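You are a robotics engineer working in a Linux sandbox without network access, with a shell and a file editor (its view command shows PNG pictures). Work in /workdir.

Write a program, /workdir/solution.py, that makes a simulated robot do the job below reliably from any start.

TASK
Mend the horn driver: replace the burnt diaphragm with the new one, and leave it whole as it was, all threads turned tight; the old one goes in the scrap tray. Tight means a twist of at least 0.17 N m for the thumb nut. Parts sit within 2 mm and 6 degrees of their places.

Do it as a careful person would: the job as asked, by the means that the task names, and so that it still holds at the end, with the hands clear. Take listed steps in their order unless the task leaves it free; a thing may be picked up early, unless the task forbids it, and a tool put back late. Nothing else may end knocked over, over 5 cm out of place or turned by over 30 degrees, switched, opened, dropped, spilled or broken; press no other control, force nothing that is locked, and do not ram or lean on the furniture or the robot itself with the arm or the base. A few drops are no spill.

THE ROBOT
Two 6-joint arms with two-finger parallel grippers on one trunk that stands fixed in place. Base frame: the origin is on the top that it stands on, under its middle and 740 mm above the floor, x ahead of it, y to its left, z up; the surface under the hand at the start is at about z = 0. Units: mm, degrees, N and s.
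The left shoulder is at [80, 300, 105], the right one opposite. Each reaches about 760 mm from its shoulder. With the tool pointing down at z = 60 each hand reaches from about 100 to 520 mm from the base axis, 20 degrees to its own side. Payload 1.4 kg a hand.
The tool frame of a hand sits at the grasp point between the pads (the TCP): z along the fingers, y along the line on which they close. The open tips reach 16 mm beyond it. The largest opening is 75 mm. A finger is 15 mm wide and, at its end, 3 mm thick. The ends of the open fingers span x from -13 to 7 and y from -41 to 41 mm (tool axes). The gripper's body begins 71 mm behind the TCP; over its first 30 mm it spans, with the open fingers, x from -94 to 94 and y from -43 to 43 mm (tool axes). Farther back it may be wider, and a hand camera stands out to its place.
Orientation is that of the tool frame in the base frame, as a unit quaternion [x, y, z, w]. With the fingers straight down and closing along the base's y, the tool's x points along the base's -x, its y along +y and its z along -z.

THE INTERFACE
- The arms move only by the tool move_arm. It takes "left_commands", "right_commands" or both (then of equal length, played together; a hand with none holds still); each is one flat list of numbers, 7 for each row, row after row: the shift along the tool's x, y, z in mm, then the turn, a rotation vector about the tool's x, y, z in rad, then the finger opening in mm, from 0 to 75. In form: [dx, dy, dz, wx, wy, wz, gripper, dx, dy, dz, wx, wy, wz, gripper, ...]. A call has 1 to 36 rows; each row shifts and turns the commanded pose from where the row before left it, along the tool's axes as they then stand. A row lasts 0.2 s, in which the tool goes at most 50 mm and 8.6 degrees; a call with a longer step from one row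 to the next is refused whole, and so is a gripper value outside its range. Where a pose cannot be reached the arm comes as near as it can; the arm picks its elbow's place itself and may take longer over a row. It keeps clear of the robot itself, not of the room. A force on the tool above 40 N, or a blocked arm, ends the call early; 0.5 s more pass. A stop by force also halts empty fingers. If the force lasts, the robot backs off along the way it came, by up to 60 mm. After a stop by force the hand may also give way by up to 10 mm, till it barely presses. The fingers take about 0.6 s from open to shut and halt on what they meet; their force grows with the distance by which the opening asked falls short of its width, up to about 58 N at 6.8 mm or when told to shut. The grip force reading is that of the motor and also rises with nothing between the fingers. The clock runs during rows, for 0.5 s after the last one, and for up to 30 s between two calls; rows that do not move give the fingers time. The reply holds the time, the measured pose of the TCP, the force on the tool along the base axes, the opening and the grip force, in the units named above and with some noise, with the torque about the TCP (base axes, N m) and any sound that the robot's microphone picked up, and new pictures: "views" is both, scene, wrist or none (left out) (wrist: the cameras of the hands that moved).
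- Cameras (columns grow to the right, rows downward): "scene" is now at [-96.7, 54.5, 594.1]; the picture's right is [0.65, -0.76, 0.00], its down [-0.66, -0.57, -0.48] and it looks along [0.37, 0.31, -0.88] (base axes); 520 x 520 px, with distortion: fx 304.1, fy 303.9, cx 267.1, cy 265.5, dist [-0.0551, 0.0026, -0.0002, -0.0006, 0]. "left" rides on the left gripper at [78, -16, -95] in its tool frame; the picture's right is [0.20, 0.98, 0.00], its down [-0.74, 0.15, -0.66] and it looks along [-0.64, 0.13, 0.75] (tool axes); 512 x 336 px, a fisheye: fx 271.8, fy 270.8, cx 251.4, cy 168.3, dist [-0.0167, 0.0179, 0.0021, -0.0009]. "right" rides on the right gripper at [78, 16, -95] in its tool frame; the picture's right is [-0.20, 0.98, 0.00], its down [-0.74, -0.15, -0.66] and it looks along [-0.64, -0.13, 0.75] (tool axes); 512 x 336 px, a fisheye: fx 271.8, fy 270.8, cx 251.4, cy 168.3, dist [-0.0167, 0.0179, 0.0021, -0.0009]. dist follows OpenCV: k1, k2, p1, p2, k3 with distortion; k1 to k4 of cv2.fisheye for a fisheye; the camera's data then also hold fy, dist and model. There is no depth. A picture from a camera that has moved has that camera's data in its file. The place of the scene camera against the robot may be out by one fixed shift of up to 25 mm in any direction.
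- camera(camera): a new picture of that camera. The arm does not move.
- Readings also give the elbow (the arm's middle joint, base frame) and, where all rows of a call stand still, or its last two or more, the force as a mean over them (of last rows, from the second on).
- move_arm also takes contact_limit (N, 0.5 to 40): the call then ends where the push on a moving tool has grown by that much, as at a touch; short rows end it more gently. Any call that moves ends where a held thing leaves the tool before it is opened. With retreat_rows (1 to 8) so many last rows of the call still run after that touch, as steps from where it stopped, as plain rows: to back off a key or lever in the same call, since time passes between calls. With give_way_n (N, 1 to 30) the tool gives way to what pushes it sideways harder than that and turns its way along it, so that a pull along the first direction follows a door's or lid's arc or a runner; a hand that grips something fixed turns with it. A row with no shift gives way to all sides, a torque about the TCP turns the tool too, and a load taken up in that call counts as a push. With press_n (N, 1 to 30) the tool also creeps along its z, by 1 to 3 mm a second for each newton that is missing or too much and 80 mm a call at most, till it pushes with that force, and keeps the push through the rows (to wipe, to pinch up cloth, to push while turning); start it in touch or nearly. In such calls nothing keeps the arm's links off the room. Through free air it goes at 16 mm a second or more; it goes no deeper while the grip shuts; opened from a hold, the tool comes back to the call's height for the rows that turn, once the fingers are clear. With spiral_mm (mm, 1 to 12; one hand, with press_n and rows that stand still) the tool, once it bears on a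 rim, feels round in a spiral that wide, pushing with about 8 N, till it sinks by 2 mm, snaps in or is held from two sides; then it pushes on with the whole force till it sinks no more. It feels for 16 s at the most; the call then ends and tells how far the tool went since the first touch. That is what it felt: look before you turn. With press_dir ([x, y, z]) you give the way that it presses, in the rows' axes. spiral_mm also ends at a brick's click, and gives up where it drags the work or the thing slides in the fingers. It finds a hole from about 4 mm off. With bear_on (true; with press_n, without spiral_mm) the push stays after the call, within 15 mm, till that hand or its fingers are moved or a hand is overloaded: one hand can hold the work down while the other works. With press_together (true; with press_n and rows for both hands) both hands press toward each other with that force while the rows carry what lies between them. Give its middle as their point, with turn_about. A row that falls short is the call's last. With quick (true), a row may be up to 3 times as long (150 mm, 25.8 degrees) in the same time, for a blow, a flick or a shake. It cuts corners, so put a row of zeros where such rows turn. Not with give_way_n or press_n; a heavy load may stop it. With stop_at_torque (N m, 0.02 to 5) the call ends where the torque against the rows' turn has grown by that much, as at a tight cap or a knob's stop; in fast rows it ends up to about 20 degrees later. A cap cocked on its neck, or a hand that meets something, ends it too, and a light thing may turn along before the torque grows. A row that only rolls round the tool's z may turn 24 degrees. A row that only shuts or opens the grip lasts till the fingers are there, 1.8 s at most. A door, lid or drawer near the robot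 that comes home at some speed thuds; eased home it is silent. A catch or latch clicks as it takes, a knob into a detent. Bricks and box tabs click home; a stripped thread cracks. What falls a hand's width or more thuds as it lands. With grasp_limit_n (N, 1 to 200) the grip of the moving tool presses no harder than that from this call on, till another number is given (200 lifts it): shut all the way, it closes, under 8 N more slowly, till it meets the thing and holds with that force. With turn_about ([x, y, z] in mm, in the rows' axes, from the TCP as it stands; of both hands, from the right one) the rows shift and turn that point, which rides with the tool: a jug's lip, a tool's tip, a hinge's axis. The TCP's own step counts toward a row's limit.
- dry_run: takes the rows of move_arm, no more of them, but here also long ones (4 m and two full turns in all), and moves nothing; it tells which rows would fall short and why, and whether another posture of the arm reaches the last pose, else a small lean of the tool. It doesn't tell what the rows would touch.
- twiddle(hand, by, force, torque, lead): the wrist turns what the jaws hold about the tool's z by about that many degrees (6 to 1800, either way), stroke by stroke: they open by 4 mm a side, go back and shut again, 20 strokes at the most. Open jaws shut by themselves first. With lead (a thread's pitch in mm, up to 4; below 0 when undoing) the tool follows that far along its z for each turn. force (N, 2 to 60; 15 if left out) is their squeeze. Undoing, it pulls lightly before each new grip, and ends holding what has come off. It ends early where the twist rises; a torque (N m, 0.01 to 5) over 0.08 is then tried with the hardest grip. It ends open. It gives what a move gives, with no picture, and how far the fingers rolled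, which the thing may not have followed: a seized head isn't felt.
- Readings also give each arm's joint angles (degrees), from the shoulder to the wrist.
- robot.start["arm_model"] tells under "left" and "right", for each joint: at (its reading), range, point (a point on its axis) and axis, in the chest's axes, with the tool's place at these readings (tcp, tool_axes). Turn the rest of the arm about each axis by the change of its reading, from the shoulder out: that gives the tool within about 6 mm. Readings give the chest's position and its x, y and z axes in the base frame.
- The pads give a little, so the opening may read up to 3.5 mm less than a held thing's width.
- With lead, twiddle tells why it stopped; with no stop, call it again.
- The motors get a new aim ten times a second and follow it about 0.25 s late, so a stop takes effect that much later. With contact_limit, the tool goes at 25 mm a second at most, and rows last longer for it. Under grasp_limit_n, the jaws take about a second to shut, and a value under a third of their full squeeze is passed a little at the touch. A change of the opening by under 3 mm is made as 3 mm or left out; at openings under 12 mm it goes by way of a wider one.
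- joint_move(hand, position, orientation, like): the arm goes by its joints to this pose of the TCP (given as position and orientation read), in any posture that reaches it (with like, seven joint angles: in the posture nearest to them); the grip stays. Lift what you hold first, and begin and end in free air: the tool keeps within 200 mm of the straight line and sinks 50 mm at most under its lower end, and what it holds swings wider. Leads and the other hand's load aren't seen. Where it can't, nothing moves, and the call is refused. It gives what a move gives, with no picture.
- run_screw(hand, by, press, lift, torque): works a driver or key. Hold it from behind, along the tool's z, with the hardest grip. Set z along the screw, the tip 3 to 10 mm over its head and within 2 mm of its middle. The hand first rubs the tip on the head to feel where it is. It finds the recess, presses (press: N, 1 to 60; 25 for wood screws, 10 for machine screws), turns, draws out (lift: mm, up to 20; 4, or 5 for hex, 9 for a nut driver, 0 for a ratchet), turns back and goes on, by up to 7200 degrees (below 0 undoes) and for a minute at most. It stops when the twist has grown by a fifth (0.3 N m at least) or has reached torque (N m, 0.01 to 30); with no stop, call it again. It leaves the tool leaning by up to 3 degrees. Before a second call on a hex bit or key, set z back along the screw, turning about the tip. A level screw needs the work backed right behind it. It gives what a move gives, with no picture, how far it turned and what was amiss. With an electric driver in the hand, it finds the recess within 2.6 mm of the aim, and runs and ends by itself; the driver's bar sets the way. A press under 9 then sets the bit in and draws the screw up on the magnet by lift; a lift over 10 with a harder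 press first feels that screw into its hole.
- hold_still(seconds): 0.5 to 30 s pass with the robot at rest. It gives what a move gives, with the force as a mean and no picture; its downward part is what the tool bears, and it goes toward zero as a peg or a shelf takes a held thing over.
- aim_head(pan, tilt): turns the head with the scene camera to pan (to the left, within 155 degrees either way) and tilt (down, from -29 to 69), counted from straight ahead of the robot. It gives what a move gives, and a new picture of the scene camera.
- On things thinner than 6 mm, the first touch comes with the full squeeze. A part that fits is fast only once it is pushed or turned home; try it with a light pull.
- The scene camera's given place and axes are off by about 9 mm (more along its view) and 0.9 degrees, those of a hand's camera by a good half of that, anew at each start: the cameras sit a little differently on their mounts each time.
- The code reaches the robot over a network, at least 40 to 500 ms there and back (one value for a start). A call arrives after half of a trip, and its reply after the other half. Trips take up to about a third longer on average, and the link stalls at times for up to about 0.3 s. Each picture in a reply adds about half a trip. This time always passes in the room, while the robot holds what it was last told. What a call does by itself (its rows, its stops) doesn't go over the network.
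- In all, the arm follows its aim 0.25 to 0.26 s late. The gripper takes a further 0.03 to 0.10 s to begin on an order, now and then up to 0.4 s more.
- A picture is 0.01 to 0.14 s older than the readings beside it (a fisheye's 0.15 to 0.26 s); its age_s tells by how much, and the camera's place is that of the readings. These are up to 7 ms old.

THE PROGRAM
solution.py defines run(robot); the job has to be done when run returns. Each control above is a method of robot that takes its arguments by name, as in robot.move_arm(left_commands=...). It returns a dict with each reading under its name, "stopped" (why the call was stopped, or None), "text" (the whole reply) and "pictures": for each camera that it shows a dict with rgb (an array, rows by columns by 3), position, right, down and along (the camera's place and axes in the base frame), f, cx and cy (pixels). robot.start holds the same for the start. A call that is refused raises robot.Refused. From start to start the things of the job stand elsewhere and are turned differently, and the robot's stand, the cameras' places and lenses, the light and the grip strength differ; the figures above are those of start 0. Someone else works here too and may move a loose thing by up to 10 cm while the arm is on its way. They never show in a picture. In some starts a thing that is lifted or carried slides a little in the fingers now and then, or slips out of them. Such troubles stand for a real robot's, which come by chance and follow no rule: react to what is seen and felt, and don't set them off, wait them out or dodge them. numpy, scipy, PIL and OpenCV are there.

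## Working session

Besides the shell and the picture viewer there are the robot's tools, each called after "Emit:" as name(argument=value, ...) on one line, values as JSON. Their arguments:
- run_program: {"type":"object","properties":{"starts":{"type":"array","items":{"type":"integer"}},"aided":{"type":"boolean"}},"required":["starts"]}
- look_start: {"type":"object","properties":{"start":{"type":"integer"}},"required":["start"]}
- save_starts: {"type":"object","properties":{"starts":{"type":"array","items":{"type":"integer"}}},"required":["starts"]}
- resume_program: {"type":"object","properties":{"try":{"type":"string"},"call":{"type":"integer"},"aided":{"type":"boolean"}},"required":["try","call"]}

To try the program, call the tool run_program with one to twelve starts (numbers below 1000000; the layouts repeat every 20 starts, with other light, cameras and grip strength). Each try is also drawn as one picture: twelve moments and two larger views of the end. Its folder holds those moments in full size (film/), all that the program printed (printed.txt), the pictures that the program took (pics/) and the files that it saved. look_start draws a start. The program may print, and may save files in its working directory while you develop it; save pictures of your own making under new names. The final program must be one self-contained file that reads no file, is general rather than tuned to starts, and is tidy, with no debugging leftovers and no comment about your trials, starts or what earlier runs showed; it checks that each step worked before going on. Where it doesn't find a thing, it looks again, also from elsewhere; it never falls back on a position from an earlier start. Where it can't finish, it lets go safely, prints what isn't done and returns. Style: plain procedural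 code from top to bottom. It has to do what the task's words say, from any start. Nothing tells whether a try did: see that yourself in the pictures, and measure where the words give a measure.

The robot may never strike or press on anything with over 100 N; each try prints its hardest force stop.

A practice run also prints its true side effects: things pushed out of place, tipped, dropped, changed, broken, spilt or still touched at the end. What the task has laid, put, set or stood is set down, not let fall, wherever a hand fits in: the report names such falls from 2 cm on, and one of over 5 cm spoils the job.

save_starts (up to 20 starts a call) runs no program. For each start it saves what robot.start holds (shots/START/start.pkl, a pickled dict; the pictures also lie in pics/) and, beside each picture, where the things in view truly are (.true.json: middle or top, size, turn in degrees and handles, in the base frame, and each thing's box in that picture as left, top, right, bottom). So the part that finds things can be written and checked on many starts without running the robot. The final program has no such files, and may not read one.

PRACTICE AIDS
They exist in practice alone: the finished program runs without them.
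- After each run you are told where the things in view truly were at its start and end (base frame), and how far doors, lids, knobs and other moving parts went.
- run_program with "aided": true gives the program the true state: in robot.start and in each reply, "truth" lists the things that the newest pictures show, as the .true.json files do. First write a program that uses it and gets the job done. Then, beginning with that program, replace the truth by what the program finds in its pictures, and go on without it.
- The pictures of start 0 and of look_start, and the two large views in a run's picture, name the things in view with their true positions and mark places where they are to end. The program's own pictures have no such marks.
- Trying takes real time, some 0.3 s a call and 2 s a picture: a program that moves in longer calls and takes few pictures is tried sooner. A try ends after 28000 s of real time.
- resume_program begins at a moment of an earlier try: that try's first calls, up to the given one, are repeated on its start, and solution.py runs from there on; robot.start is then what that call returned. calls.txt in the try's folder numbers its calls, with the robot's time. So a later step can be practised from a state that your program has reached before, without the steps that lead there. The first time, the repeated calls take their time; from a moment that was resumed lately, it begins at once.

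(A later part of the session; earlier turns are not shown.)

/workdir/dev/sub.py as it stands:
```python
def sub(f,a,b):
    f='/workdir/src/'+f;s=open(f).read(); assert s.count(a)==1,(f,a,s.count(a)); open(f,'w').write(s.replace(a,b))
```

```bash
cd /workdir && cat src/f_handle.py
```

```text
# ---------------------------------------------------------------- picking up and putting down

def hand_points(opening):
    """Points on the fingers and on the gripper's body, in the tool's frame."""
    fingers = [(x, side * (opening / 2 + y), z)
               for z, back, thick in ((15, -7, 3), (0, -18, 5), (-15, -30, 8), (-30, -43, 13), (-45, -56, 20))
               for x in np.linspace(back, 8, 5) for y in (0, thick) for side in (1, -1)]
    return np.vstack([fingers, [(x, y, -71) for x in np.linspace(-94, 94, 11) for y in np.linspace(-43, 43, 5)]])


def clearances(things, hands, points, ground):
    """For each pose of the hand, how near these of its points come to what stands higher than ground."""
    hands, nearest = np.array(hands), 99.0
    points = points @ hands[:, :3, :3].transpose(0, 2, 1) + hands[:, None, :3, 3]
    for shape, pose in things:
        local = apply(inv(pose), points)
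        for x, y, r, _, high, _ in shape:
            if pose[2, 3] + high > ground + 4:
                away = np.maximum(np.hypot(local[..., 0] - x, local[..., 1] - y) - r, local[..., 2] - high)
                nearest = np.minimum(nearest, away.min(1))
    return nearest


def freest(job, arm, part, ground, hands, needed, costs=0.0):
    """The numbers of those poses that the hand can take with the room needed, the freest first."""
    things = obstacles(job, part)
    room = clearances(things, hands, hand_points(part['opening']), ground)
    view = clearances(things, hands, np.linspace([12, 0, 5], arm['mount'][:3, 3], 12), ground)
    twists = np.abs([twist(arm, hand) for hand in hands])
    costs = costs + 8 * np.maximum(12 - np.minimum(room, np.maximum(view, 4)), 0) + 30 * np.maximum(2 - room, 0)
    for k in np.argsort(costs + 0.3 * twists):
        if room[k] > needed and twists[k] < 100 and reaches(arm, hands[k]) and clear_of_body(arm, hands[k]):
            yield k


def pitch(hold):
    """The angle between a held part's axis and the fingers."""
    return 180 - lean(hold)


def gripping(part, pose, axis, angle, tilt):
    """The pose of the tool round a part: turned by angle from one of its axes, and leaning by tilt."""
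    axes = turn([0, 0, bearing(pose[:3, axis]) + angle]) @ turn([0, tilt, 0]) @ DOWN
    hand = frame(middle_of(part, pose), axes) @ frame([0, 0, part['middle'] - part['hold']])
    return raised(hand, max(0, lowest(part, pose) + 19 - hand[2, 3]))


def best_grip(job, arm, part, pose):
    """How to grip a part: across its axis and as nearly from its top as there is room for.
    A nut that lies on its side can also be taken by its ends."""
    axis, leaning = 2 if 30 < lean(pose) < 150 else 0, lean(pose) * (5 < lean(pose) < TILT)
    first = (bearing(pose[:3, 2]) - bearing(pose[:3, axis])) * (lean(pose) > 5)
    grips, hands, costs = [], [], []
    for angle in first + np.arange(0, 360, 15):
        for tilt in (0,) if part['fitted'] else {0, leaning, -leaning, 20, -20, TILT, -TILT}:
            hand = gripping(part, pose, axis, angle, tilt)
            hold = inv(hand) @ pose
            skew = math.degrees(math.asin(min(abs(hold[1, 2]), 1)))
            seated = job['driver'] @ part['seat'] @ inv(hold)
            stays = not part['symmetry'] or pitch(hold) > 8 or abs(twist(arm, seated)) < 95
            if stays and (skew < 12 or skew > 80 and part['name'] == NUT['name']):
                grips.append((axis, angle, tilt))
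                hands.append(hand)
                costs.append(70 * sum(pitch(hold) > limit for limit in (8, 52, 142)) + 0.3 * abs(tilt) + min(skew, 15))
    return next((grips[k] for k in freest(job, arm, part, lowest(part, pose), hands, -10, np.array(costs))), None)


def best_release(job, arm, spot, tilt=TILT):
    """The pose of the tool, leaning by tilt at most, that puts the held part on spot as nearly upright
    as it can. A part that stays on its side or head is laid so that the next grip can turn it."""
    part, hold = arm['held'], arm['hold']
    rest = next((angle for angle in part['rests'] if pitch(hold) - tilt < angle + 10), 0)
    pose = righted(part, frame(axes=DOWN) @ hold, np.clip(pitch(hold) - rest, -tilt, tilt))
    first = bearing(spot[:3, 0]) - bearing(pose[:3, 0])
    poses = [resting(part, spot[:3, 3], turn([0, 0, first + angle]) @ pose[:3, :3])
             for angle in range(0, 360, part['symmetry'] or 15)]
    hands = [pose @ inv(hold) for pose in poses]
    for k in freest(job, arm, part, spot[2, 3], hands, 4 if pitch(hold) > 10 else 0):
        if not rest or not tilt or rest < lean(part['pose']) - 45:
            return hands[k]
        grip = best_grip(job, arm, part, poses[k])
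        if grip and pitch(inv(gripping(part, poses[k], *grip)) @ poses[k]) < rest - 35:
            return hands[k]
    return None


def take_hold(arm, part, pose):
    set_grip(arm, 0, part['force'])
    if abs(reading(arm, 'width') - 2 * part['radius'] + 0.5) > 3.5 or reading(arm, 'finger_force') < 3:
        raise Mishap('the fingers missed the %s' % part['name'])
    hold = inv(tool(arm)) @ pose
    hold[1, 3] = -hold[1, 2] * part['hold'] / 2
    arm.update(held=part, hold=hold)
    part.update(pose=pose, fitted=False)


def grasp(job, arm, part):
    """Take a part from its seat or from where it lies, and lift it."""
    grip = best_grip(job, arm, part, pose_of(job, part))
    if not grip:
        raise Mishap('the hand cannot reach the %s' % part['name'])

    def goal():
        return gripping(part, pose_of(job, part), *grip)

    arm['grip'] = part['opening']
    go_over(job, arm, goal()[:3, 3], yaw_of(goal()))
    for height, within in ((45, 6), (24, 3), (0, 1.5)):
        if goal()[2, 3] + height < tool(arm)[2, 3]:
            move(arm, raised(goal(), height), within, contact_limit=None if height else TOUCH)
        if part['fitted']:
            see_driver(job)
        else:
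            see_part(job, arm, part)
    move(arm, goal(), 1.5, 3, contact_limit=TOUCH)
    if gap(tool(arm), goal())[0] > 6:
        raise Mishap('the hand does not get down to the %s' % part['name'])
    take_hold(arm, part, pose_of(job, part))
    see_held(arm, picture(arm))
    rise(arm)


def free_spots(job, part, near, arms):
    """Poses on the bare board with room for the part and in reach of these arms, those close to near first."""
    grid, bare = job['board']
    free = bare.copy()
    kept = [(other['shape'], other['spot']) for other in job['parts'] if 'spot' in other and other is not part]
    for shape, pose in obstacles(job, part) + kept:
        for x, y, r, _, _, _ in shape:
            free[np.linalg.norm(grid - apply(pose, [x, y, 0])[:2], axis=2) < r + 4] = 0
    room = 3 * cv2.distanceTransform(free, cv2.DIST_L2, 5)
    away = np.array([np.linalg.norm(grid - arm['base'], axis=2) for arm in arms])
    height = np.min([np.interp(radii, RADII, arm['ceilings'], 0, 0) for radii, arm in zip(away, arms)], 0)
    cost = np.linalg.norm(grid - near[:2], axis=2) + TRAVEL_Z - height + 3 * np.maximum(180 - away.min(0), 0)
    options = []
    for angle in range(0, part['symmetry'] or 1, 30):
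        spare = room - part['radius'] - 24
        for x, y, r, _, _, _ in part['shape']:
            u, v = np.round(apply(about_z(angle), [x, y, 0])[:2] / 3).astype(int)
            spare = np.minimum(spare, np.roll(room, (-v, -u), (0, 1)) - r - 12)
        merit = 8 * np.minimum(spare, 0) - cost - 1e4 * ((height < 85) | (spare < -14))
        options += [(value, angle, cell) for cell, value in peaks(merit, 8, 30) if value > -1e4]
    return [frame([*grid[cell], BOARD_Z]) @ about_z(angle) for _, angle, cell in sorted(options, reverse=True)]


def let_go(arm):
    part, pose = arm['held'], tool(arm) @ arm['hold']
    part['pose'] = righted(part, pose, min((lean(pose) - angle for angle in part['rests']), key=abs))
    play(arm, [[0, 0, -2.5, 0, 0, 0]])
    arm['held'] = None
    set_grip(arm, part['opening'] - 4)


def put_down(arm, goal):
    """Let the held part go with the tool at goal. Where it doesn't meet the ground there, lift it again."""
    pose = goal @ arm['hold']
    move(arm, raised(goal, 14), 3)
    see_held(arm, picture(arm))
    goal = pose @ inv(arm['hold'])
    move(arm, raised(goal, 8), 2.5, 3)
    level = 5 if arm['offsets'].any() and pitch(arm['hold']) < 20 else 9
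    landed = abs(lower(arm, goal, 2, level + 1)) < level
    if landed:
        let_go(arm)
    else:
        rise(arm)
    return landed


def set_aside(job, arm, arms=None):
    """Put the held part down on a free place of the board."""
    part, misses = arm['held'], 0
    spots = free_spots(job, part, (tool(arm) if arms is None else job['driver'])[:3, 3], arms or [arm])
    part.pop('spot', None)
    for tilt, spot in itertools.product((TILT, 0), spots):
        goal = best_release(job, arm, spot, tilt) if misses < 4 else None
        if goal is None:
            continue
        go_over(job, arm, goal[:3, 3], yaw_of(goal))
        if lean(goal) < 170:
            move(arm, raised(goal, 50), 8, 2)
        if put_down(arm, goal):
            see_part(job, arm, part)
            rise(arm)
            return
        misses += 1
        grid, bare = job['board']
        bare[np.linalg.norm(grid - spot[:2, 3], axis=2) < 10] = 0
    raise Mishap('no place was found for the %s' % part['name'])


def within_reach(job, part):
    """Find a loose part; where only the other hand reaches it, that hand passes it on over the board."""
    for _ in range(3):
        arm = locate(job, part)
        if arm is job['arm']:
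            return
        grasp(job, arm, part)
        set_aside(job, arm, job['arms'])
    raise Mishap('the %s stays out of reach' % part['name'])


def pick_up(job, part):
    """Take a part from its top. One that has fallen over is first stood up, a quarter turn at a time."""
    arm = job['arm']
    for _ in range(7):
        if arm['held'] is part:
            if pitch(arm['hold']) < 10:
                return
            set_aside(job, arm)
        if not part['fitted']:
            within_reach(job, part)
        grasp(job, arm, part)
    raise Mishap('the %s could not be stood up' % part['name'])


def lay_in_tray(job):
    arm = job['arm']
    for _ in range(5):
        if job['tray'] is None:
            find_tray(job)
        place = job['tray'][:3, 3]
        go_over(job, arm, place)
        for height in (75, 40, 0):
            job['tray'] = tray_in(picture(arm), camera(arm), place, 180)
            if job['tray'] is None or norm(job['tray'][:3, 3] - place) > 30:
                break
            if height:
                place = job['tray'][:3, 3]
                goal = best_release(job, arm, raised(job['tray'], TRAY['floor']))
                if goal is None:
                    raise Mishap('the hand cannot reach the scrap tray')
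                move(arm, raised(goal, min(height, ceiling(arm, place) - 45)), 3)
            elif put_down(arm, goal):
                rise(arm)
                return
    raise Mishap('the burnt diaphragm could not be laid in the tray')


def slide_in(job, part, goal):
    """Slide the held part towards its seat, bearing lightly on the rim, until it sinks in."""
    arm, sunk = job['arm'], False
    asked = tool(arm)[:2, 3]
    for shift in np.repeat(SHIFTS, 4, 0):
        here = tool(arm)[:3, 3]
        way = goal()[:2, 3] + shift - here[:2]
        step = np.r_[way * np.clip(2 * norm(way), 1, 3) / max(norm(way), 0.4),
                     np.clip(reading(arm, 'wrist_force')[2] - 5, -2, 1)]
        see_driver(job, rows=rows_along(arm, [frame(here + step, goal()[:3, :3])]))
        asked = asked + step[:2]
        sunk = tool(arm)[2, 3] - goal()[2, 3] < part['lead'] - min(3, part['lead'] / 2)
        if sunk or norm(asked - here[:2]) > 35:
            break
    play(arm, rows_along(arm, [frame([*0.5 * (tool(arm)[:2, 3] - asked), 0]) @ tool(arm)]))
    return sunk


def bring_to_seat(job, part, wrist):
    """Bring the held part down into its seat; tells whether it got there. A nut is first set down
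    beside its thread, since the height of that touch tells best how far it is from the camera."""
    arm, nut = job['arm'], part['name'] == NUT['name']
    place = (job['driver'] @ part['seat'])[:3, 3]
    angle = heading(arm, place) + wrist - yaw_of(job['driver'] @ part['seat'] @ inv(arm['hold']))

    def goal():
        return job['driver'] @ part['seat'] @ about_z(0 if part['symmetry'] else angle) @ inv(arm['hold'])

    aside = frame([0, 3 * nut, 0])
    go_over(job, arm, goal()[:3, 3], yaw_of(goal()))
    see_driver(job)
    for height, within in ((14, 3), (7, 1.5)):
        move(arm, raised(goal(), part['lead'] + height) @ aside, within)
        see_driver(job)
    height = lower(arm, goal() @ aside, part['lead'], 5)
    if height < 3 and not nut:
        return True
    see_driver(job)
    error = tool(arm)[2, 3] - goal()[2, 3] - part['lead']
    if abs(error) > 5:
        return False
    sight = apply(arm['hold'], [0, 0, part['top']]) - arm['mount'][:3, 3]
    arm['hold'] = frame(sight / sight[2] * error * (not part['symmetry'])) @ arm['hold']
    return slide_in(job, part, goal) and (nut or lower(arm, goal(), part['lead'], 5) < 3)


def fit_part(job, part):
    """Put the diaphragm or the cap in its seat, and see that it sits there."""
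    pick_up(job, part)
    if not any(bring_to_seat(job, part, 0) for _ in range(2)):
        raise Mishap('the %s does not go into its seat' % part['name'])
    let_go(job['arm'])
    part['fitted'] = True
    move(job['arm'], raised(tool(job['arm']), 20), 6)
    off = see_seated(job, part, [2, 2, 2, 3, 3, 3])
    if norm(apply(off, [0, 0, part['top']]) - [0, 0, part['top']]) > 4 or lean(off) > 5:
        part.update(pose=pose_of(job, part) @ off, fitted=False)
        raise Mishap('the %s sits badly' % part['name'])
```

```bash
cd /workdir && cat src/g_nuts.py src/z_main.py; cat dev/dbg.py dev/build.sh
```

```text
# ---------------------------------------------------------------- the thumb nuts
# The wrist turns them stroke by stroke, at a height where the finger tips clear the cap's hub.

TURN_Z = 105.5
SWING = 105.0


def arc(job, nut, start, end):
    """Poses of the tool round a nut, from one twist of the wrist to another."""
    place = [*(job['driver'] @ nut['seat'])[:2, 3], TURN_Z]
    twists = np.linspace(start, end, math.ceil(abs(end - start) / 23.5) + 1)
    return [upright(place, heading(job['arm'], place) + angle) for angle in twists]


def reach_round(job, nut, wrist):
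    """Bring the open fingers down round a nut that is on its stud."""
    arm = job['arm']
    goal = arc(job, nut, wrist, wrist)[0]
    arm['grip'] = 38
    go_over(job, arm, goal[:3, 3], yaw_of(goal))
    see_driver(job)
    move(arm, raised(goal, 20), 2)
    measure_height(job, nut)
    move(arm, goal, 2, contact_limit=TOUCH)


def measure_height(job, nut):
    nut['seat'][2, 3] += see_seated(job, nut, [0.5, 0.5, 3, 0.5, 0.5, 0.1])[2, 3]
    nut['seat'][2, 3] = np.clip(nut['seat'][2, 3], HOME_Z, FREE_Z)


def swing_to(job, nut, wrist):
    """Open the fingers and turn them round the nut, without it."""
    arm = job['arm']
    arm['grip'] = 38
    for _ in range(3):
        poses = arc(job, nut, twist(arm, tool(arm)), wrist)
        if abs(twist(arm, tool(arm)) - wrist) < 8:
            move(arm, poses[-1], 2, 3)
            return
        rows = rows_along(arm, poses[1:], 50, 25, arm['meant'])
        if play(arm, still(1) + rows, quick=True, stop_at_torque=0.3):
            see_driver(job)
            move(arm, arc(job, nut, twist(arm, tool(arm)), wrist)[0], 2, 3)
    raise Mishap('the fingers catch on something round the nut')


def stroke(job, nut, way, opening, limit):
    """Grip the nut and turn it, up (way 1) or down (-1). Tells whether the twist rose to the limit."""
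    arm = job['arm']
    poses = arc(job, nut, -way * SWING, way * SWING)
    arm['grip'] = opening
    stopped = play(arm, still(1) + rows_along(arm, poses[1:], 50, 25), quick=True, stop_at_torque=limit)
    if reading(arm, 'finger_force') < 5 or reading(arm, 'width') < 20.5:
        raise Mishap('the fingers missed the nut')
    arm['meant'] = None if stopped else poses[-1]
    nut['seat'][2, 3] += (twist(arm, tool(arm)) + way * SWING) / THREAD * (FREE_Z - HOME_Z)
    return stopped


def comes_off(arm):
    """Pull lightly on the gripped nut; where it holds, ease off again."""
    before = tool(arm)[2, 3]
    for pull in (15, 5, 5, 5, 5):
        play(arm, [[0, 0, -pull / 2, 0, 0, 0]] * 2)
        if reading(arm, 'wrist_force')[2] < -6.5:
            break
        if tool(arm)[2, 3] - before > 6:
            return True
    play(arm, [[0, 0, 0.6 * abs(reading(arm, 'wrist_force')[2]), 0, 0, 0]] * 2)
    return False


def unscrew(job, nut):
    arm = job['arm']
    reach_round(job, nut, -SWING)
    for count in range(24):
        swing_to(job, nut, -SWING)
        if count in (0, 2, 7) or count > 12:
            measure_height(job, nut)
            swing_to(job, nut, -SWING)
        near_home = nut['seat'][2, 3] < HOME_Z + 0.5
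        last = nut['seat'][2, 3] > FREE_Z - 0.55
        stroke(job, nut, 1, 0 if near_home else 19 if last else 21, 0.7)
        if last:
            hold = inv(tool(arm)) @ job['driver'] @ frame([*nut['seat'][:2, 3], FREE_Z])
            hold[1, 3] = 0
            if comes_off(arm):
                arm.update(held=nut, hold=hold)
                nut.update(fitted=False, pose=tool(arm) @ hold)
                nut['seat'][2, 3] = FREE_Z
                see_held(arm, picture(arm))
                rise(arm)
                return
    raise Mishap('a thumb nut does not come off')


def start_thread(job, nut):
    """Set the nut on its stud and turn it until a light pull shows that it has caught."""
    arm = job['arm']
    pick_up(job, nut)
    nut['seat'][2, 3] = FREE_Z
    for _ in range(3):
        bring_to_seat(job, nut, SWING)
        axis = frame((tool(arm) @ arm['hold'])[:3, 3])
        poses = [axis @ about_z(-angle) @ inv(axis) @ tool(arm) for angle in np.linspace(0, 2 * SWING, 16)[1:]]
        play(arm, rows_along(arm, poses, 50, 25), quick=True, stop_at_torque=0.25)
        if not comes_off(arm):
            arm['held'], nut['fitted'] = None, True
            nut['seat'][2, 3] -= 0.5
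            set_grip(arm, 38)
            return
    raise Mishap('a thumb nut does not catch its thread')


def twist_felt(arm, count, idle=0.0):
    """Turn on in small steps until the twist is well over what counts as tight; gives the twists."""
    twists = []
    while len(twists) < count and (len(twists) < 2 or np.mean(twists[-2:]) < TIGHT + 0.1):
        play(arm, [[0, 0, 0, 0, 0, math.radians(4)]])
        twists.append(reading(arm, 'wrist_torque')[2] - idle)
    return twists


def run_down(job, nut):
    """Turn a nut, with the fingers round it, down to its seat."""
    for count in range(20):
        swing_to(job, nut, SWING)
        if count in (0, 5):
            measure_height(job, nut)
            swing_to(job, nut, SWING)
        if stroke(job, nut, -1, 20, 0.14) or nut['seat'][2, 3] < HOME_Z - 0.6:
            swing_to(job, nut, 50)
            measure_height(job, nut)
            if nut['seat'][2, 3] < HOME_Z + 1.3:
                return
    raise Mishap('a thumb nut does not go down its stud')


def screw_on(job, nut, wrist=SWING):
    if nut['fitted']:
        reach_round(job, nut, wrist)
    else:
        start_thread(job, nut)
    if nut['seat'][2, 3] > HOME_Z + 1.3:
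        run_down(job, nut)


def tighten(job, nut):
    """Turn on until the nut bears the twist, over and above the wrist's own friction."""
    arm = job['arm']
    screw_on(job, nut, 50)
    for _ in range(3):
        idle = np.mean(twist_felt(arm, 4)[1:])
        set_grip(arm, 0)
        twists = twist_felt(arm, 14, idle)
        set_grip(arm, 38)
        if np.mean(twists[-2:] if len(twists) < 14 else twists[-6:]) > TIGHT + 0.04:
            return
        run_down(job, nut)
    raise Mishap('a thumb nut does not get tight')


# ---------------------------------------------------------------- the job

def lay_out(job, part):
    """Have the new diaphragm within reach, and keep a place on the board for the cap."""
    within_reach(job, part)
    cap = job['cap']
    for spot in free_spots(job, cap, job['driver'][:3, 3], [job['arm']])[:1]:
        cap['spot'] = spot


def take_off(job, part):
    if part['fitted'] and part['name'] == NUT['name']:
        unscrew(job, part)
    else:
        pick_up(job, part)
    set_aside(job, job['arm'])


def scrap(job, part):
    if not part['fitted'] and job['arm']['held'] is not part:
        arm = locate(job, part)
        place = middle_of(part, part['pose'])
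        tray = tray_in(picture(arm), camera(arm), place, 120)
        if tray is not None and np.abs(apply(inv(tray), place)[:2]).max() < 32 and place[2] < TRAY['rim'] - 4:
            return
    if job['tray'] is None:
        find_tray(job)
    pick_up(job, part)
    lay_in_tray(job)


def back_off(job):
    for arm in job['arms']:
        try:
            if not arm['held'] and arm['grip'] < 30:
                set_grip(arm, min(75, max(reading(arm, 'width') + 14, 38)))
            rise(arm)
            if arm['held'] and arm is not job['arm']:
                set_aside(job, arm, job['arms'])
        except Mishap:
            continue


def attempt(job, step, part):
    """Do a step; after a mishap back off, look again and go on from there."""
    for _ in range(8):
        try:
            if not job['driver seen']:
                find_driver(job)
            step(job, part)
            return True
        except (Mishap, job['robot'].Refused) as mishap:
            print('Trying again:', mishap)
            back_off(job)
    return False


def finish(job):
    """Stand down whatever is still held and take the hands away."""
    for arm in job['arms']:
        try:
            if arm['held']:
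                set_aside(job, arm)
            rise(arm)
            go_home(arm)
        except (Mishap, job['robot'].Refused) as mishap:
            print('The %s hand is not clear: %s' % (arm['name'], mishap))


def run(robot):
    job = new_job(robot)
    nuts = list(enumerate(job['nuts'], 1))
    steps = ([('find the driver and the new diaphragm', lay_out, job['new'])]
             + [('take off thumb nut %d' % number, take_off, nut) for number, nut in nuts]
             + [('take off the back cap', take_off, job['cap']),
                ('lay the burnt diaphragm in the scrap tray', scrap, job['burnt']),
                ('fit the new diaphragm', fit_part, job['new']),
                ('fit the back cap', fit_part, job['cap'])]
             + [('screw on thumb nut %d' % number, screw_on, nut) for number, nut in nuts[::-1]]
             + [('tighten thumb nut %d' % number, tighten, nut) for number, nut in nuts])
    while steps and attempt(job, *steps[0][1:]):
        steps.pop(0)
    finish(job)
    print('Not done: ' + '; '.join(name for name, _, _ in steps) if steps else 'The horn driver is mended.')

# ======== DEBUG APPENDIX ========
import os as _os, pickle as _pickle, time as _time, traceback as _tb, copy as _copy, zlib as _zlib
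_LOG=open('log.txt','w'); _N=[0]; _PICS={}; _SEEN=set(); _T0=_time.time(); _JOB=[None]; _STATES={}; _TRUE={}
def say(*a):
    _LOG.write('[%d] '%_N[0]+' '.join(str(np.round(x,2).tolist()) if isinstance(x,(np.ndarray,float,np.floating)) else str(x) for x in a)+'\n'); _LOG.flush()
_START=int((_os.getcwd().split('start')+['0'])[1] or 0) if 'start' in _os.getcwd() else 0
_RNG=np.random.default_rng(_START);_DROP={'armed':0,'left':0,'fresh':True};_LOOKS={}
def _blob(job):
    r=job['robot'];job['robot']=None
    for arm in job['arms']: arm['robot']=None;arm['reply']={k:v for k,v in arm['reply'].items() if k!='pictures'}
    b=_pickle.dumps(job);job['robot']=r
    for arm in job['arms']: arm['robot']=r
    return b
_travel=travel
def travel(arm,*a):
    if arm['held'] and _DROP['fresh'] and _START>=1000:
        _DROP['fresh']=False
        if _RNG.random()<DROPS.get(arm['held']['name'][:3],0): rise(arm);_DROP['armed']=float(reading(arm,'width'))
    try: _travel(arm,*a)
    finally: _DROP['armed']=0
_part_in=part_in
def part_in(job,arm,part,middle,span):
    t=_time.process_time();r=_part_in(job,arm,part,middle,span)
    _LOOKS[_N[0]]=(_blob(job),arm['name'],[p is part for p in job['parts']].index(True),middle,span,job['robot'].truth,r,_time.process_time()-t)
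    return r
class _Rob:
    def __init__(s,r): s._r=r; s.start=r.start; s.Refused=r.Refused; s.truth={}
    def __getattr__(s,n):
        if n.startswith('__'): raise AttributeError(n)
        f=getattr(s._r,n)
        def g(*a,**k):
            cut=False
            if n=='move_arm' and _DROP['armed']:
                key=[q for q in k if 'commands' in q][0];c=np.array(k[key]).reshape(-1,7)
                if len(c)>=4:
                    at=int(_RNG.integers(0,len(c)-1));c=np.vstack([c,c[-1:]*[0,0,0,0,0,0,1],c[-1:]*[0,0,0,0,0,0,1]])[:at+4];c[at:,6]=min(75,_DROP['armed']+7)
                    k=dict(k);k[key]=c[:36].ravel().tolist();cut=True;_DROP['armed']=0;_DROP['left']-=1
            r=f(*a,**k)
            if cut: r=dict(r,stopped='FORCED: the held thing left the tool')
            if n=='dry_run': return r
            _N[0]+=1
            h='right' if 'right_commands' in k or k.get('hand')=='right' else 'left'
            o={a:b for a,b in k.items() if 'commands' not in a}
            extra=[l for l in r['text'].split('\n') if l and not l.startswith(('left_','right_','chest','head','time_s','left joints','right joints'))]
            c=np.array(k.get(h+'_commands',[0]*7)).reshape(-1,7)
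            say('  .',n[:4],h[0],len(c),np.round(c[:,:3].sum(0),1),int(np.degrees(c[:,5].sum())),'g%d'%c[-1,6],' '.join('%s=%s'%(a[:5],b) for a,b in o.items()),'t',r.get('time_s'),r.get(h+'_position'),'F',r.get(h+'_wrist_force'),'M',r.get(h+'_wrist_torque'),'w',r.get(h+'_width'),r.get(h+'_finger_force'),'j',(r.get(h+'_joint angles') or [0]*7)[4::2],r['stopped'] or '',' | '.join(extra)[:400])
            if any(w in ' '.join(extra).lower() for w in ('sound','thud','crack','heard')) or (r['stopped'] and 'torque' not in r['stopped']): say('!!',r['stopped'],' | '.join(extra)[:300])
            if c[-1,6]==0 and n=='move_arm' and r[h+'_finger_force']<3 and r[h+'_width']>15: say('!! DIP',r[h+'_width'],r[h+'_finger_force'],'t',r['time_s'])
            for p in r.get('pictures',{}).values():
                p['call']=_N[0];_PICS.setdefault(_N[0],[p,[]])
            if r.get('truth'):
                s.truth=r['truth']
                now={'%s %d,%d,%d t%s y%d'%(t['name'][:8],*t['centre'],t.get('tilt'),t.get('yaw')) for t in r['truth'] if any(w in t['name'] for w in ('nut','cap','diaph','magnet')) or t['name']=='scrap tray'}
                if now-_SEEN: say('  truth',sorted(now-_SEEN))
                _SEEN.clear(); _SEEN.update(now)
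            return r
        return g
_fit=fit
def fit(pic,shape,guess,slack,search=0,covers=(),pivot=(0,0,0),spin=0):
    pose,q=_fit(pic,shape,guess,slack,search,covers,pivot,spin)
    e=_PICS.setdefault(pic.get('call',0),[None,[]]);e[0]={k:v for k,v in pic.items() if k not in('tone','edges')};e[1].append((shape,guess,pose,q,list(covers),slack,search,pivot,spin))
    d=inv(guess)@pose
    say('  fit n=%d'%len(shape),'q',q,'d',np.round(apply(d,pivot)-pivot,1),np.round(turn_of(d[:3,:3]),1))
    return pose,q
def _brief(x):
    if isinstance(x,dict): return x.get('name','') if 'name' in x else ''
    if isinstance(x,np.ndarray) and x.shape==(4,4): return '%s/%s'%(np.round(x[:3,3],1).tolist(),int(lean(x)))
    if isinstance(x,(np.ndarray,float,np.floating)): return np.round(x,2).tolist()
    if isinstance(x,(list,tuple)): return [_brief(v) for v in x][:16]
    return getattr(x,'__name__',x)
def _trace(name,after=None):
    f=globals().get(name)
    if not f: return
    def g(*a,**k):
        if name=='attempt':
            _STATES[_N[0]]=(_blob(a[0]),len(_STATES)+_SKIP[1]);_DROP['fresh']=True
            say('==== STEP',a[1].__name__,a[2]['name'])
        try: r=f(*a,**k)
        except Mishap as m: say('<'+name,'MISHAP',m); raise
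        say('<'+name,*[b for b in map(_brief,a[1:3]) if b not in('',)],'->',_brief(r),*(after(*a) if after else []))
        return r
    globals()[name]=g
_SKIP=[0,0]
for _n in ('attempt','find_driver','locate','part_in','free_spot','put_down','bring_to_seat','tighten','twist_felt','comes_off','tray_in','see_seated','lower','best_release','slide_in'): _trace(_n)
_trace('calibrate',lambda arm:[arm['name'],arm['calibrated'],arm['mount'][:3,3]])
_trace('measure_height',lambda job,nut:[nut['seat'][2,3]])
_trace('take_hold',lambda arm,*a:[arm['hold'][:3,3],'pitch',pitch(arm['hold']),'tcp',tool(arm)[:3,3]])
_trace('let_go',lambda arm:[arm['hold'][:3,3],'tcp',tool(arm)[:3,3]])
_grasp=grasp
def grasp(job,arm,part):
    if not part['fitted']: say('grasp',arm['name'],part['name'],_brief(part['pose']),'grip',_brief(best_grip(job,arm,part,part['pose'])))
    _grasp(job,arm,part)
_held=see_held
def see_held(arm,pic):
    h=arm['hold'];r=_held(arm,pic)
    if r and (gap(h,arm['hold'])[0]>.6 or gap(h,arm['hold'])[1]>1.5): say('hold',_brief(arm['hold']))
    return r
_sd=see_driver
def see_driver(job,*a,**k):
    r=_sd(job,*a,**k);arm=job['arm']
    if arm['held']:
        rel=inv(job['driver']@arm['held']['seat'])@tool(arm)@arm['hold'];say('  rel',np.round(rel[:3,3],1),'Fz',reading(arm,'wrist_force')[2],'tilt %.1f'%lean(rel),'yaw %.1f'%turn_of(rel[:3,:3])[2])
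    return r
_print=print
def print(*a): say('PRINT',*a);_print(' '.join(map(str,a))[:70])
_run=run
def run(robot):
    try:
        rob=_Rob(robot)
        if RESUME:
            global new_job,attempt
            blob,k=_pickle.load(open('/workdir/runs/%s/states.pkl'%RESUME[0],'rb'))[RESUME[1]];job=_pickle.loads(blob);job['robot']=rob;_N[0]=RESUME[1];_SKIP[:]=k,k
            for arm in job['arms']: arm['robot']=rob
            new_job=lambda r:job;_att=attempt
            def attempt(*a):
                if _SKIP[0]: _SKIP[0]-=1;return True
                return _att(*a)
            if 'experiment' in globals(): return experiment(job)
        _run(rob)
    except Exception: _print(_tb.format_exc()[-900:]); say(_tb.format_exc())
    finally:
        say('real time',_time.time()-_T0);_pickle.dump(_STATES,open('states.pkl','wb'));_pickle.dump(_LOOKS,open('looks.pkl','wb'))
        for e in _PICS.values():
            e[0]={k:v for k,v in e[0].items() if k not in('tone','edges')}
        _pickle.dump(_PICS,open('fits.pkl','wb'))
DROPS={'thu':.6,'bac':.6,'bur':.6,'new':.6}
#!/bin/bash
# usage: build.sh clean | build.sh [RUN CALL [experiment.py]]
cd /workdir
if [ "$1" = clean ]; then cat src/[a-z]_*.py > solution.py
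else cat src/[a-z]_*.py $3 dev/dbg.py > solution.py
  if [ -n "$1" ]; then echo "RESUME=('$1',$2)" >> solution.py; else echo "RESUME=None" >> solution.py; fi
fi
python3 -m py_compile solution.py
```

```bash
cd /workdir && cat dev/sub.py dev/lib.py dev/rec.py dev/show.py dev/sum.sh dev/log.sh; nproc; free -g | head -2
```

```text
def sub(f,a,b):
    f='/workdir/src/'+f;s=open(f).read(); assert s.count(a)==1,(f,a,s.count(a)); open(f,'w').write(s.replace(a,b))
import glob,pickle,json,sys,os
for f in sorted(glob.glob('/workdir/src/[a-x]_*.py')): exec(open(f).read())
def load(path):
    d=json.load(open(path.replace('.png','.json')))
    d['rgb']=cv2.imread(path)[:,:,::-1].copy()
    for k in ('position','right','down','along','dist'): d[k]=np.array(d[k],float)
    return d
def nominal(hand):
    s=1 if hand=='left' else -1
    R=np.array([[s*.2031,.9791,0],[-.7383,s*.1532,-.6569],[-.6432,s*.1334,.754]]).T
    return frame([78,-16*s,-95.5],Rotation.from_matrix(R).as_matrix())
def draw(pic,uvs,scale=3,crop=None,gamma=.7,text=None):
    im=(255*(pic['rgb']/255.)**gamma).astype('uint8')
    im=cv2.resize(im,None,fx=scale,fy=scale,interpolation=cv2.INTER_CUBIC)
    for uv,col in uvs:
        for u,v in np.asarray(uv).reshape(-1,2):
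            if abs(u)<2000 and abs(v)<2000: cv2.circle(im,(int(((u+.5)*scale-.5)*8),int(((v+.5)*scale-.5)*8)),6,col,-1,cv2.LINE_AA,3)
    if crop: im=np.ascontiguousarray(im[int(crop[1]*scale):int(crop[3]*scale),int(crop[0]*scale):int(crop[2]*scale)])
    if text: cv2.putText(im,text,(4,14),0,.5,(255,255,0),1,cv2.LINE_AA)
    return im
def save(ims,path='/workdir/pics/a.png',cols=2):
    h=max(i.shape[0] for i in ims);w=max(i.shape[1] for i in ims)
    W=np.zeros((h*((len(ims)+cols-1)//cols),w*cols,3),'uint8')
    for k,i in enumerate(ims): W[k//cols*h:k//cols*h+i.shape[0],k%cols*w:k%cols*w+i.shape[1]]=i
    cv2.imwrite(path,W[:,:,::-1])
def over(pic,shape,pose,covers=()): return project(pic,apply(pose,visible_outline(pic,shape,pose,covers)[0]))
def ba(data,mk,G,keys,iters=4,reach=2):
    """data: list of [pic, pose, covers]; refine geometry G[keys] and the poses."""
    from scipy.optimize import least_squares
    for it in range(iters):
        ms=[]
        for pic,pose,covers in data:
            sh=mk(G);eye=inv(pose)[:3,3];P,Tn=outline(sh,eye)
            ok=in_sight(pic,apply(pose,P))&~behind_drums(P,eye,sh,-.3)
            for cover,where in covers: ok&=~behind_drums(apply(inv(where)@pose,P),inv(where)[:3,3],cover,1.5)
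            # numeric derivative of points by geometry, through drum ids
            ids=np.concatenate([[k]*len(outline([d],eye)[0]) for k,d in enumerate(sh) if d[5].strip('s') or (d[5] and math.hypot(eye[0]-d[0],eye[1]-d[1])>1.5*d[2])])
            P,Tn,ids=P[ok],Tn[ok],ids[ok];uv,n=pixels_and_normals(pic,pose,P,Tn);off,st=nearest_edges(pic,uv,n,reach)
            D=np.array([d[:5] for d in sh],float)[ids];u=(P[:,:2]-D[:,:2])/D[:,2:3];t=(P[:,2]-D[:,3])/(D[:,4]-D[:,3])
            ms.append((ids,u,t,uv+off[:,None]*n,n,np.clip(st/12,0,1)))
        def f(x):
            g=dict(G);g.update(zip(keys,x));A=np.array([d[:5] for d in mk(g)],float);out=[]
            for i,(d,(ids,u,t,q,n,w)) in enumerate(zip(data,ms)):
                D=A[ids];P=np.c_[D[:,:2]+u*D[:,2:3],D[:,3]+t*(D[:,4]-D[:,3])]
                out.append(w*((project(d[0],apply(nudged(d[1],x[len(keys)+6*i:][:6],np.zeros(3)),P))-q)*n).sum(1))
            return np.r_[np.concatenate(out),.05*x[len(keys):]]
        s=least_squares(f,np.r_[[G[k] for k in keys],np.zeros(6*len(data))],loss='cauchy',f_scale=.4,max_nfev=12)
        G.update(zip(keys,s.x));print({k:round(float(G[k]),2) for k in keys},round(np.median(np.abs(s.fun)),3))
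        for i,d in enumerate(data): d[1]=nudged(d[1],s.x[len(keys)+6*i:][:6],np.zeros(3))
# rec.py RUN [from to]: high-level story of the recoveries
import sys,re
a=sys.argv[1:];lo,hi=(int(a[1]),int(a[2])) if len(a)>1 else (0,1e9)
on=len(a)>1;out=[];last=None;want=False
for l in open(f'/workdir/runs/{a[0]}/log.txt'):
    m=re.match(r'\[(\d+)\] (.*)',l.rstrip())
    if not m: continue
    n,t=int(m[1]),m[2].replace(', ',',').replace('thumb nut','nut').replace('thumb nu','nut').replace(' diaphragm','')
    if t.startswith('==== STEP') and len(a)==1: on=False
    if t.startswith('PRINT Try'): on=True
    if t.startswith('  truth'):
        last=t[8:]
        if want and lo<=n<=hi: out.append('%d T%s'%(n,last));want=False
        continue
    if 'left the tool' in t and t.startswith('!!'): want=True;continue
    if not on or not lo<=n<=hi or t.startswith('  ') or 'MISHAP' in t or t.startswith(('<locate','<lower','<let_go','<best_release','<comes','<measure','<see_seated','hold','<twist')): continue
    t=re.sub(r'(-?\d+)\.\d+',r'\1',t).replace('PRINT Trying again: ','** ').replace('left ','').replace(' -> ','>')
    t=re.sub(r'<take_hold .*?None (\S+) pitch (\d+).*',r'hold p\2',t);t=re.sub(r'<put_down \S+','put',t).replace('<part_in','in')
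    if t.startswith('put'): t+=' T'+last
    out.append('%d %s'%(n,t[:90]))
res=[]
for o in out:
    if res and o.endswith('>None') and o.split(' ',1)[1].startswith('in') and res[-1].rstrip('.').endswith('>None'): res[-1]+='.'
    else: res.append(o)
print(' | '.join(res))
exec(open('/workdir/dev/lib.py').read())
# show.py run call,call,... [scale] [crop] [cols]
a=sys.argv[1:];F=pickle.load(open(f'/workdir/runs/{a[0]}/fits.pkl','rb'))
calls=[int(c) for c in a[1].split(',')] if a[1]!='all' else sorted(F)
sc=float(a[2]) if len(a)>2 else 1.5
crop=[int(v) for v in a[3].split(',')] if len(a)>3 and a[3]!='-' else None
ims=[]
for c in calls:
    c=min(F,key=lambda k:abs(k-c));pic,fits=F[c]
    cols=[(0,255,0),(255,255,0),(0,255,255),(255,0,255),(255,128,0)]
    ims.append(draw(pic,[(over(pic,f[0],f[2],f[4]),cols[i%5]) for i,f in enumerate(fits)] if not os.environ.get('RAW') else [],sc,crop,text='%d: '%c+' '.join('%.2f'%f[3] for f in fits)))
save(ims,cols=int(a[4]) if len(a)>4 else 2)
#!/bin/bash
# usage: sum.sh RUNNUMBER : one short block per start
for d in /workdir/runs/$1_*; do echo "== $(basename $d) $(tail -1 $d/log.txt | cut -c1-30) slides $(grep -c 'slide_in.*True' $d/log.txt)/$(grep -c 'slide_in' $d/log.txt) twists $(grep 'twist_felt 14' $d/log.txt | sed 's/.*, \(.*\), \(.*\)\]/\1,\2/' | tr '\n' ' ')"
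grep -E "PRINT Try|PRINT Not|PRINT The .* hand|!! |Traceback" $d/log.txt | sed 's/PRINT Trying again: //; s/stopped in row [0-9]* (\([lr]\)[a-z]* hand):/\1/; s/; the commanded pose is now the measured one//; s/|.*//' | cut -c1-90 | head -${2:-8}; done
#!/bin/bash
# usage: log.sh RUN [from to]  (high-level lines; with from/to all lines of those calls)
f=/workdir/runs/$1/log.txt
if [ -z "$2" ]; then grep -v "^\[[0-9]*\]   " $f | cut -c1-${W:-170}; else awk -F'[][]' -v a=$2 -v b=$3 '$2>=a && $2<=b' $f | sed 's/, /,/g' | cut -c1-${W:-190}; fi
2
               total        used        free      shared  buff/cache   available
Mem:               3           0           3           0           0           3
```

```bash
cd /workdir && python3 - <<'E'
exec(open('dev/sub.py').read())
sub('f_handle.py',"hands, nearest = np.array(hands), 99.0","hands, nearest = np.array(hands), np.full(len(hands), 99.0)")
E
dev/build.sh clean && python3 dev/lint.py; wc solution.py
```

```text
unused [] long []
 1550  9123 68192 solution.py
```

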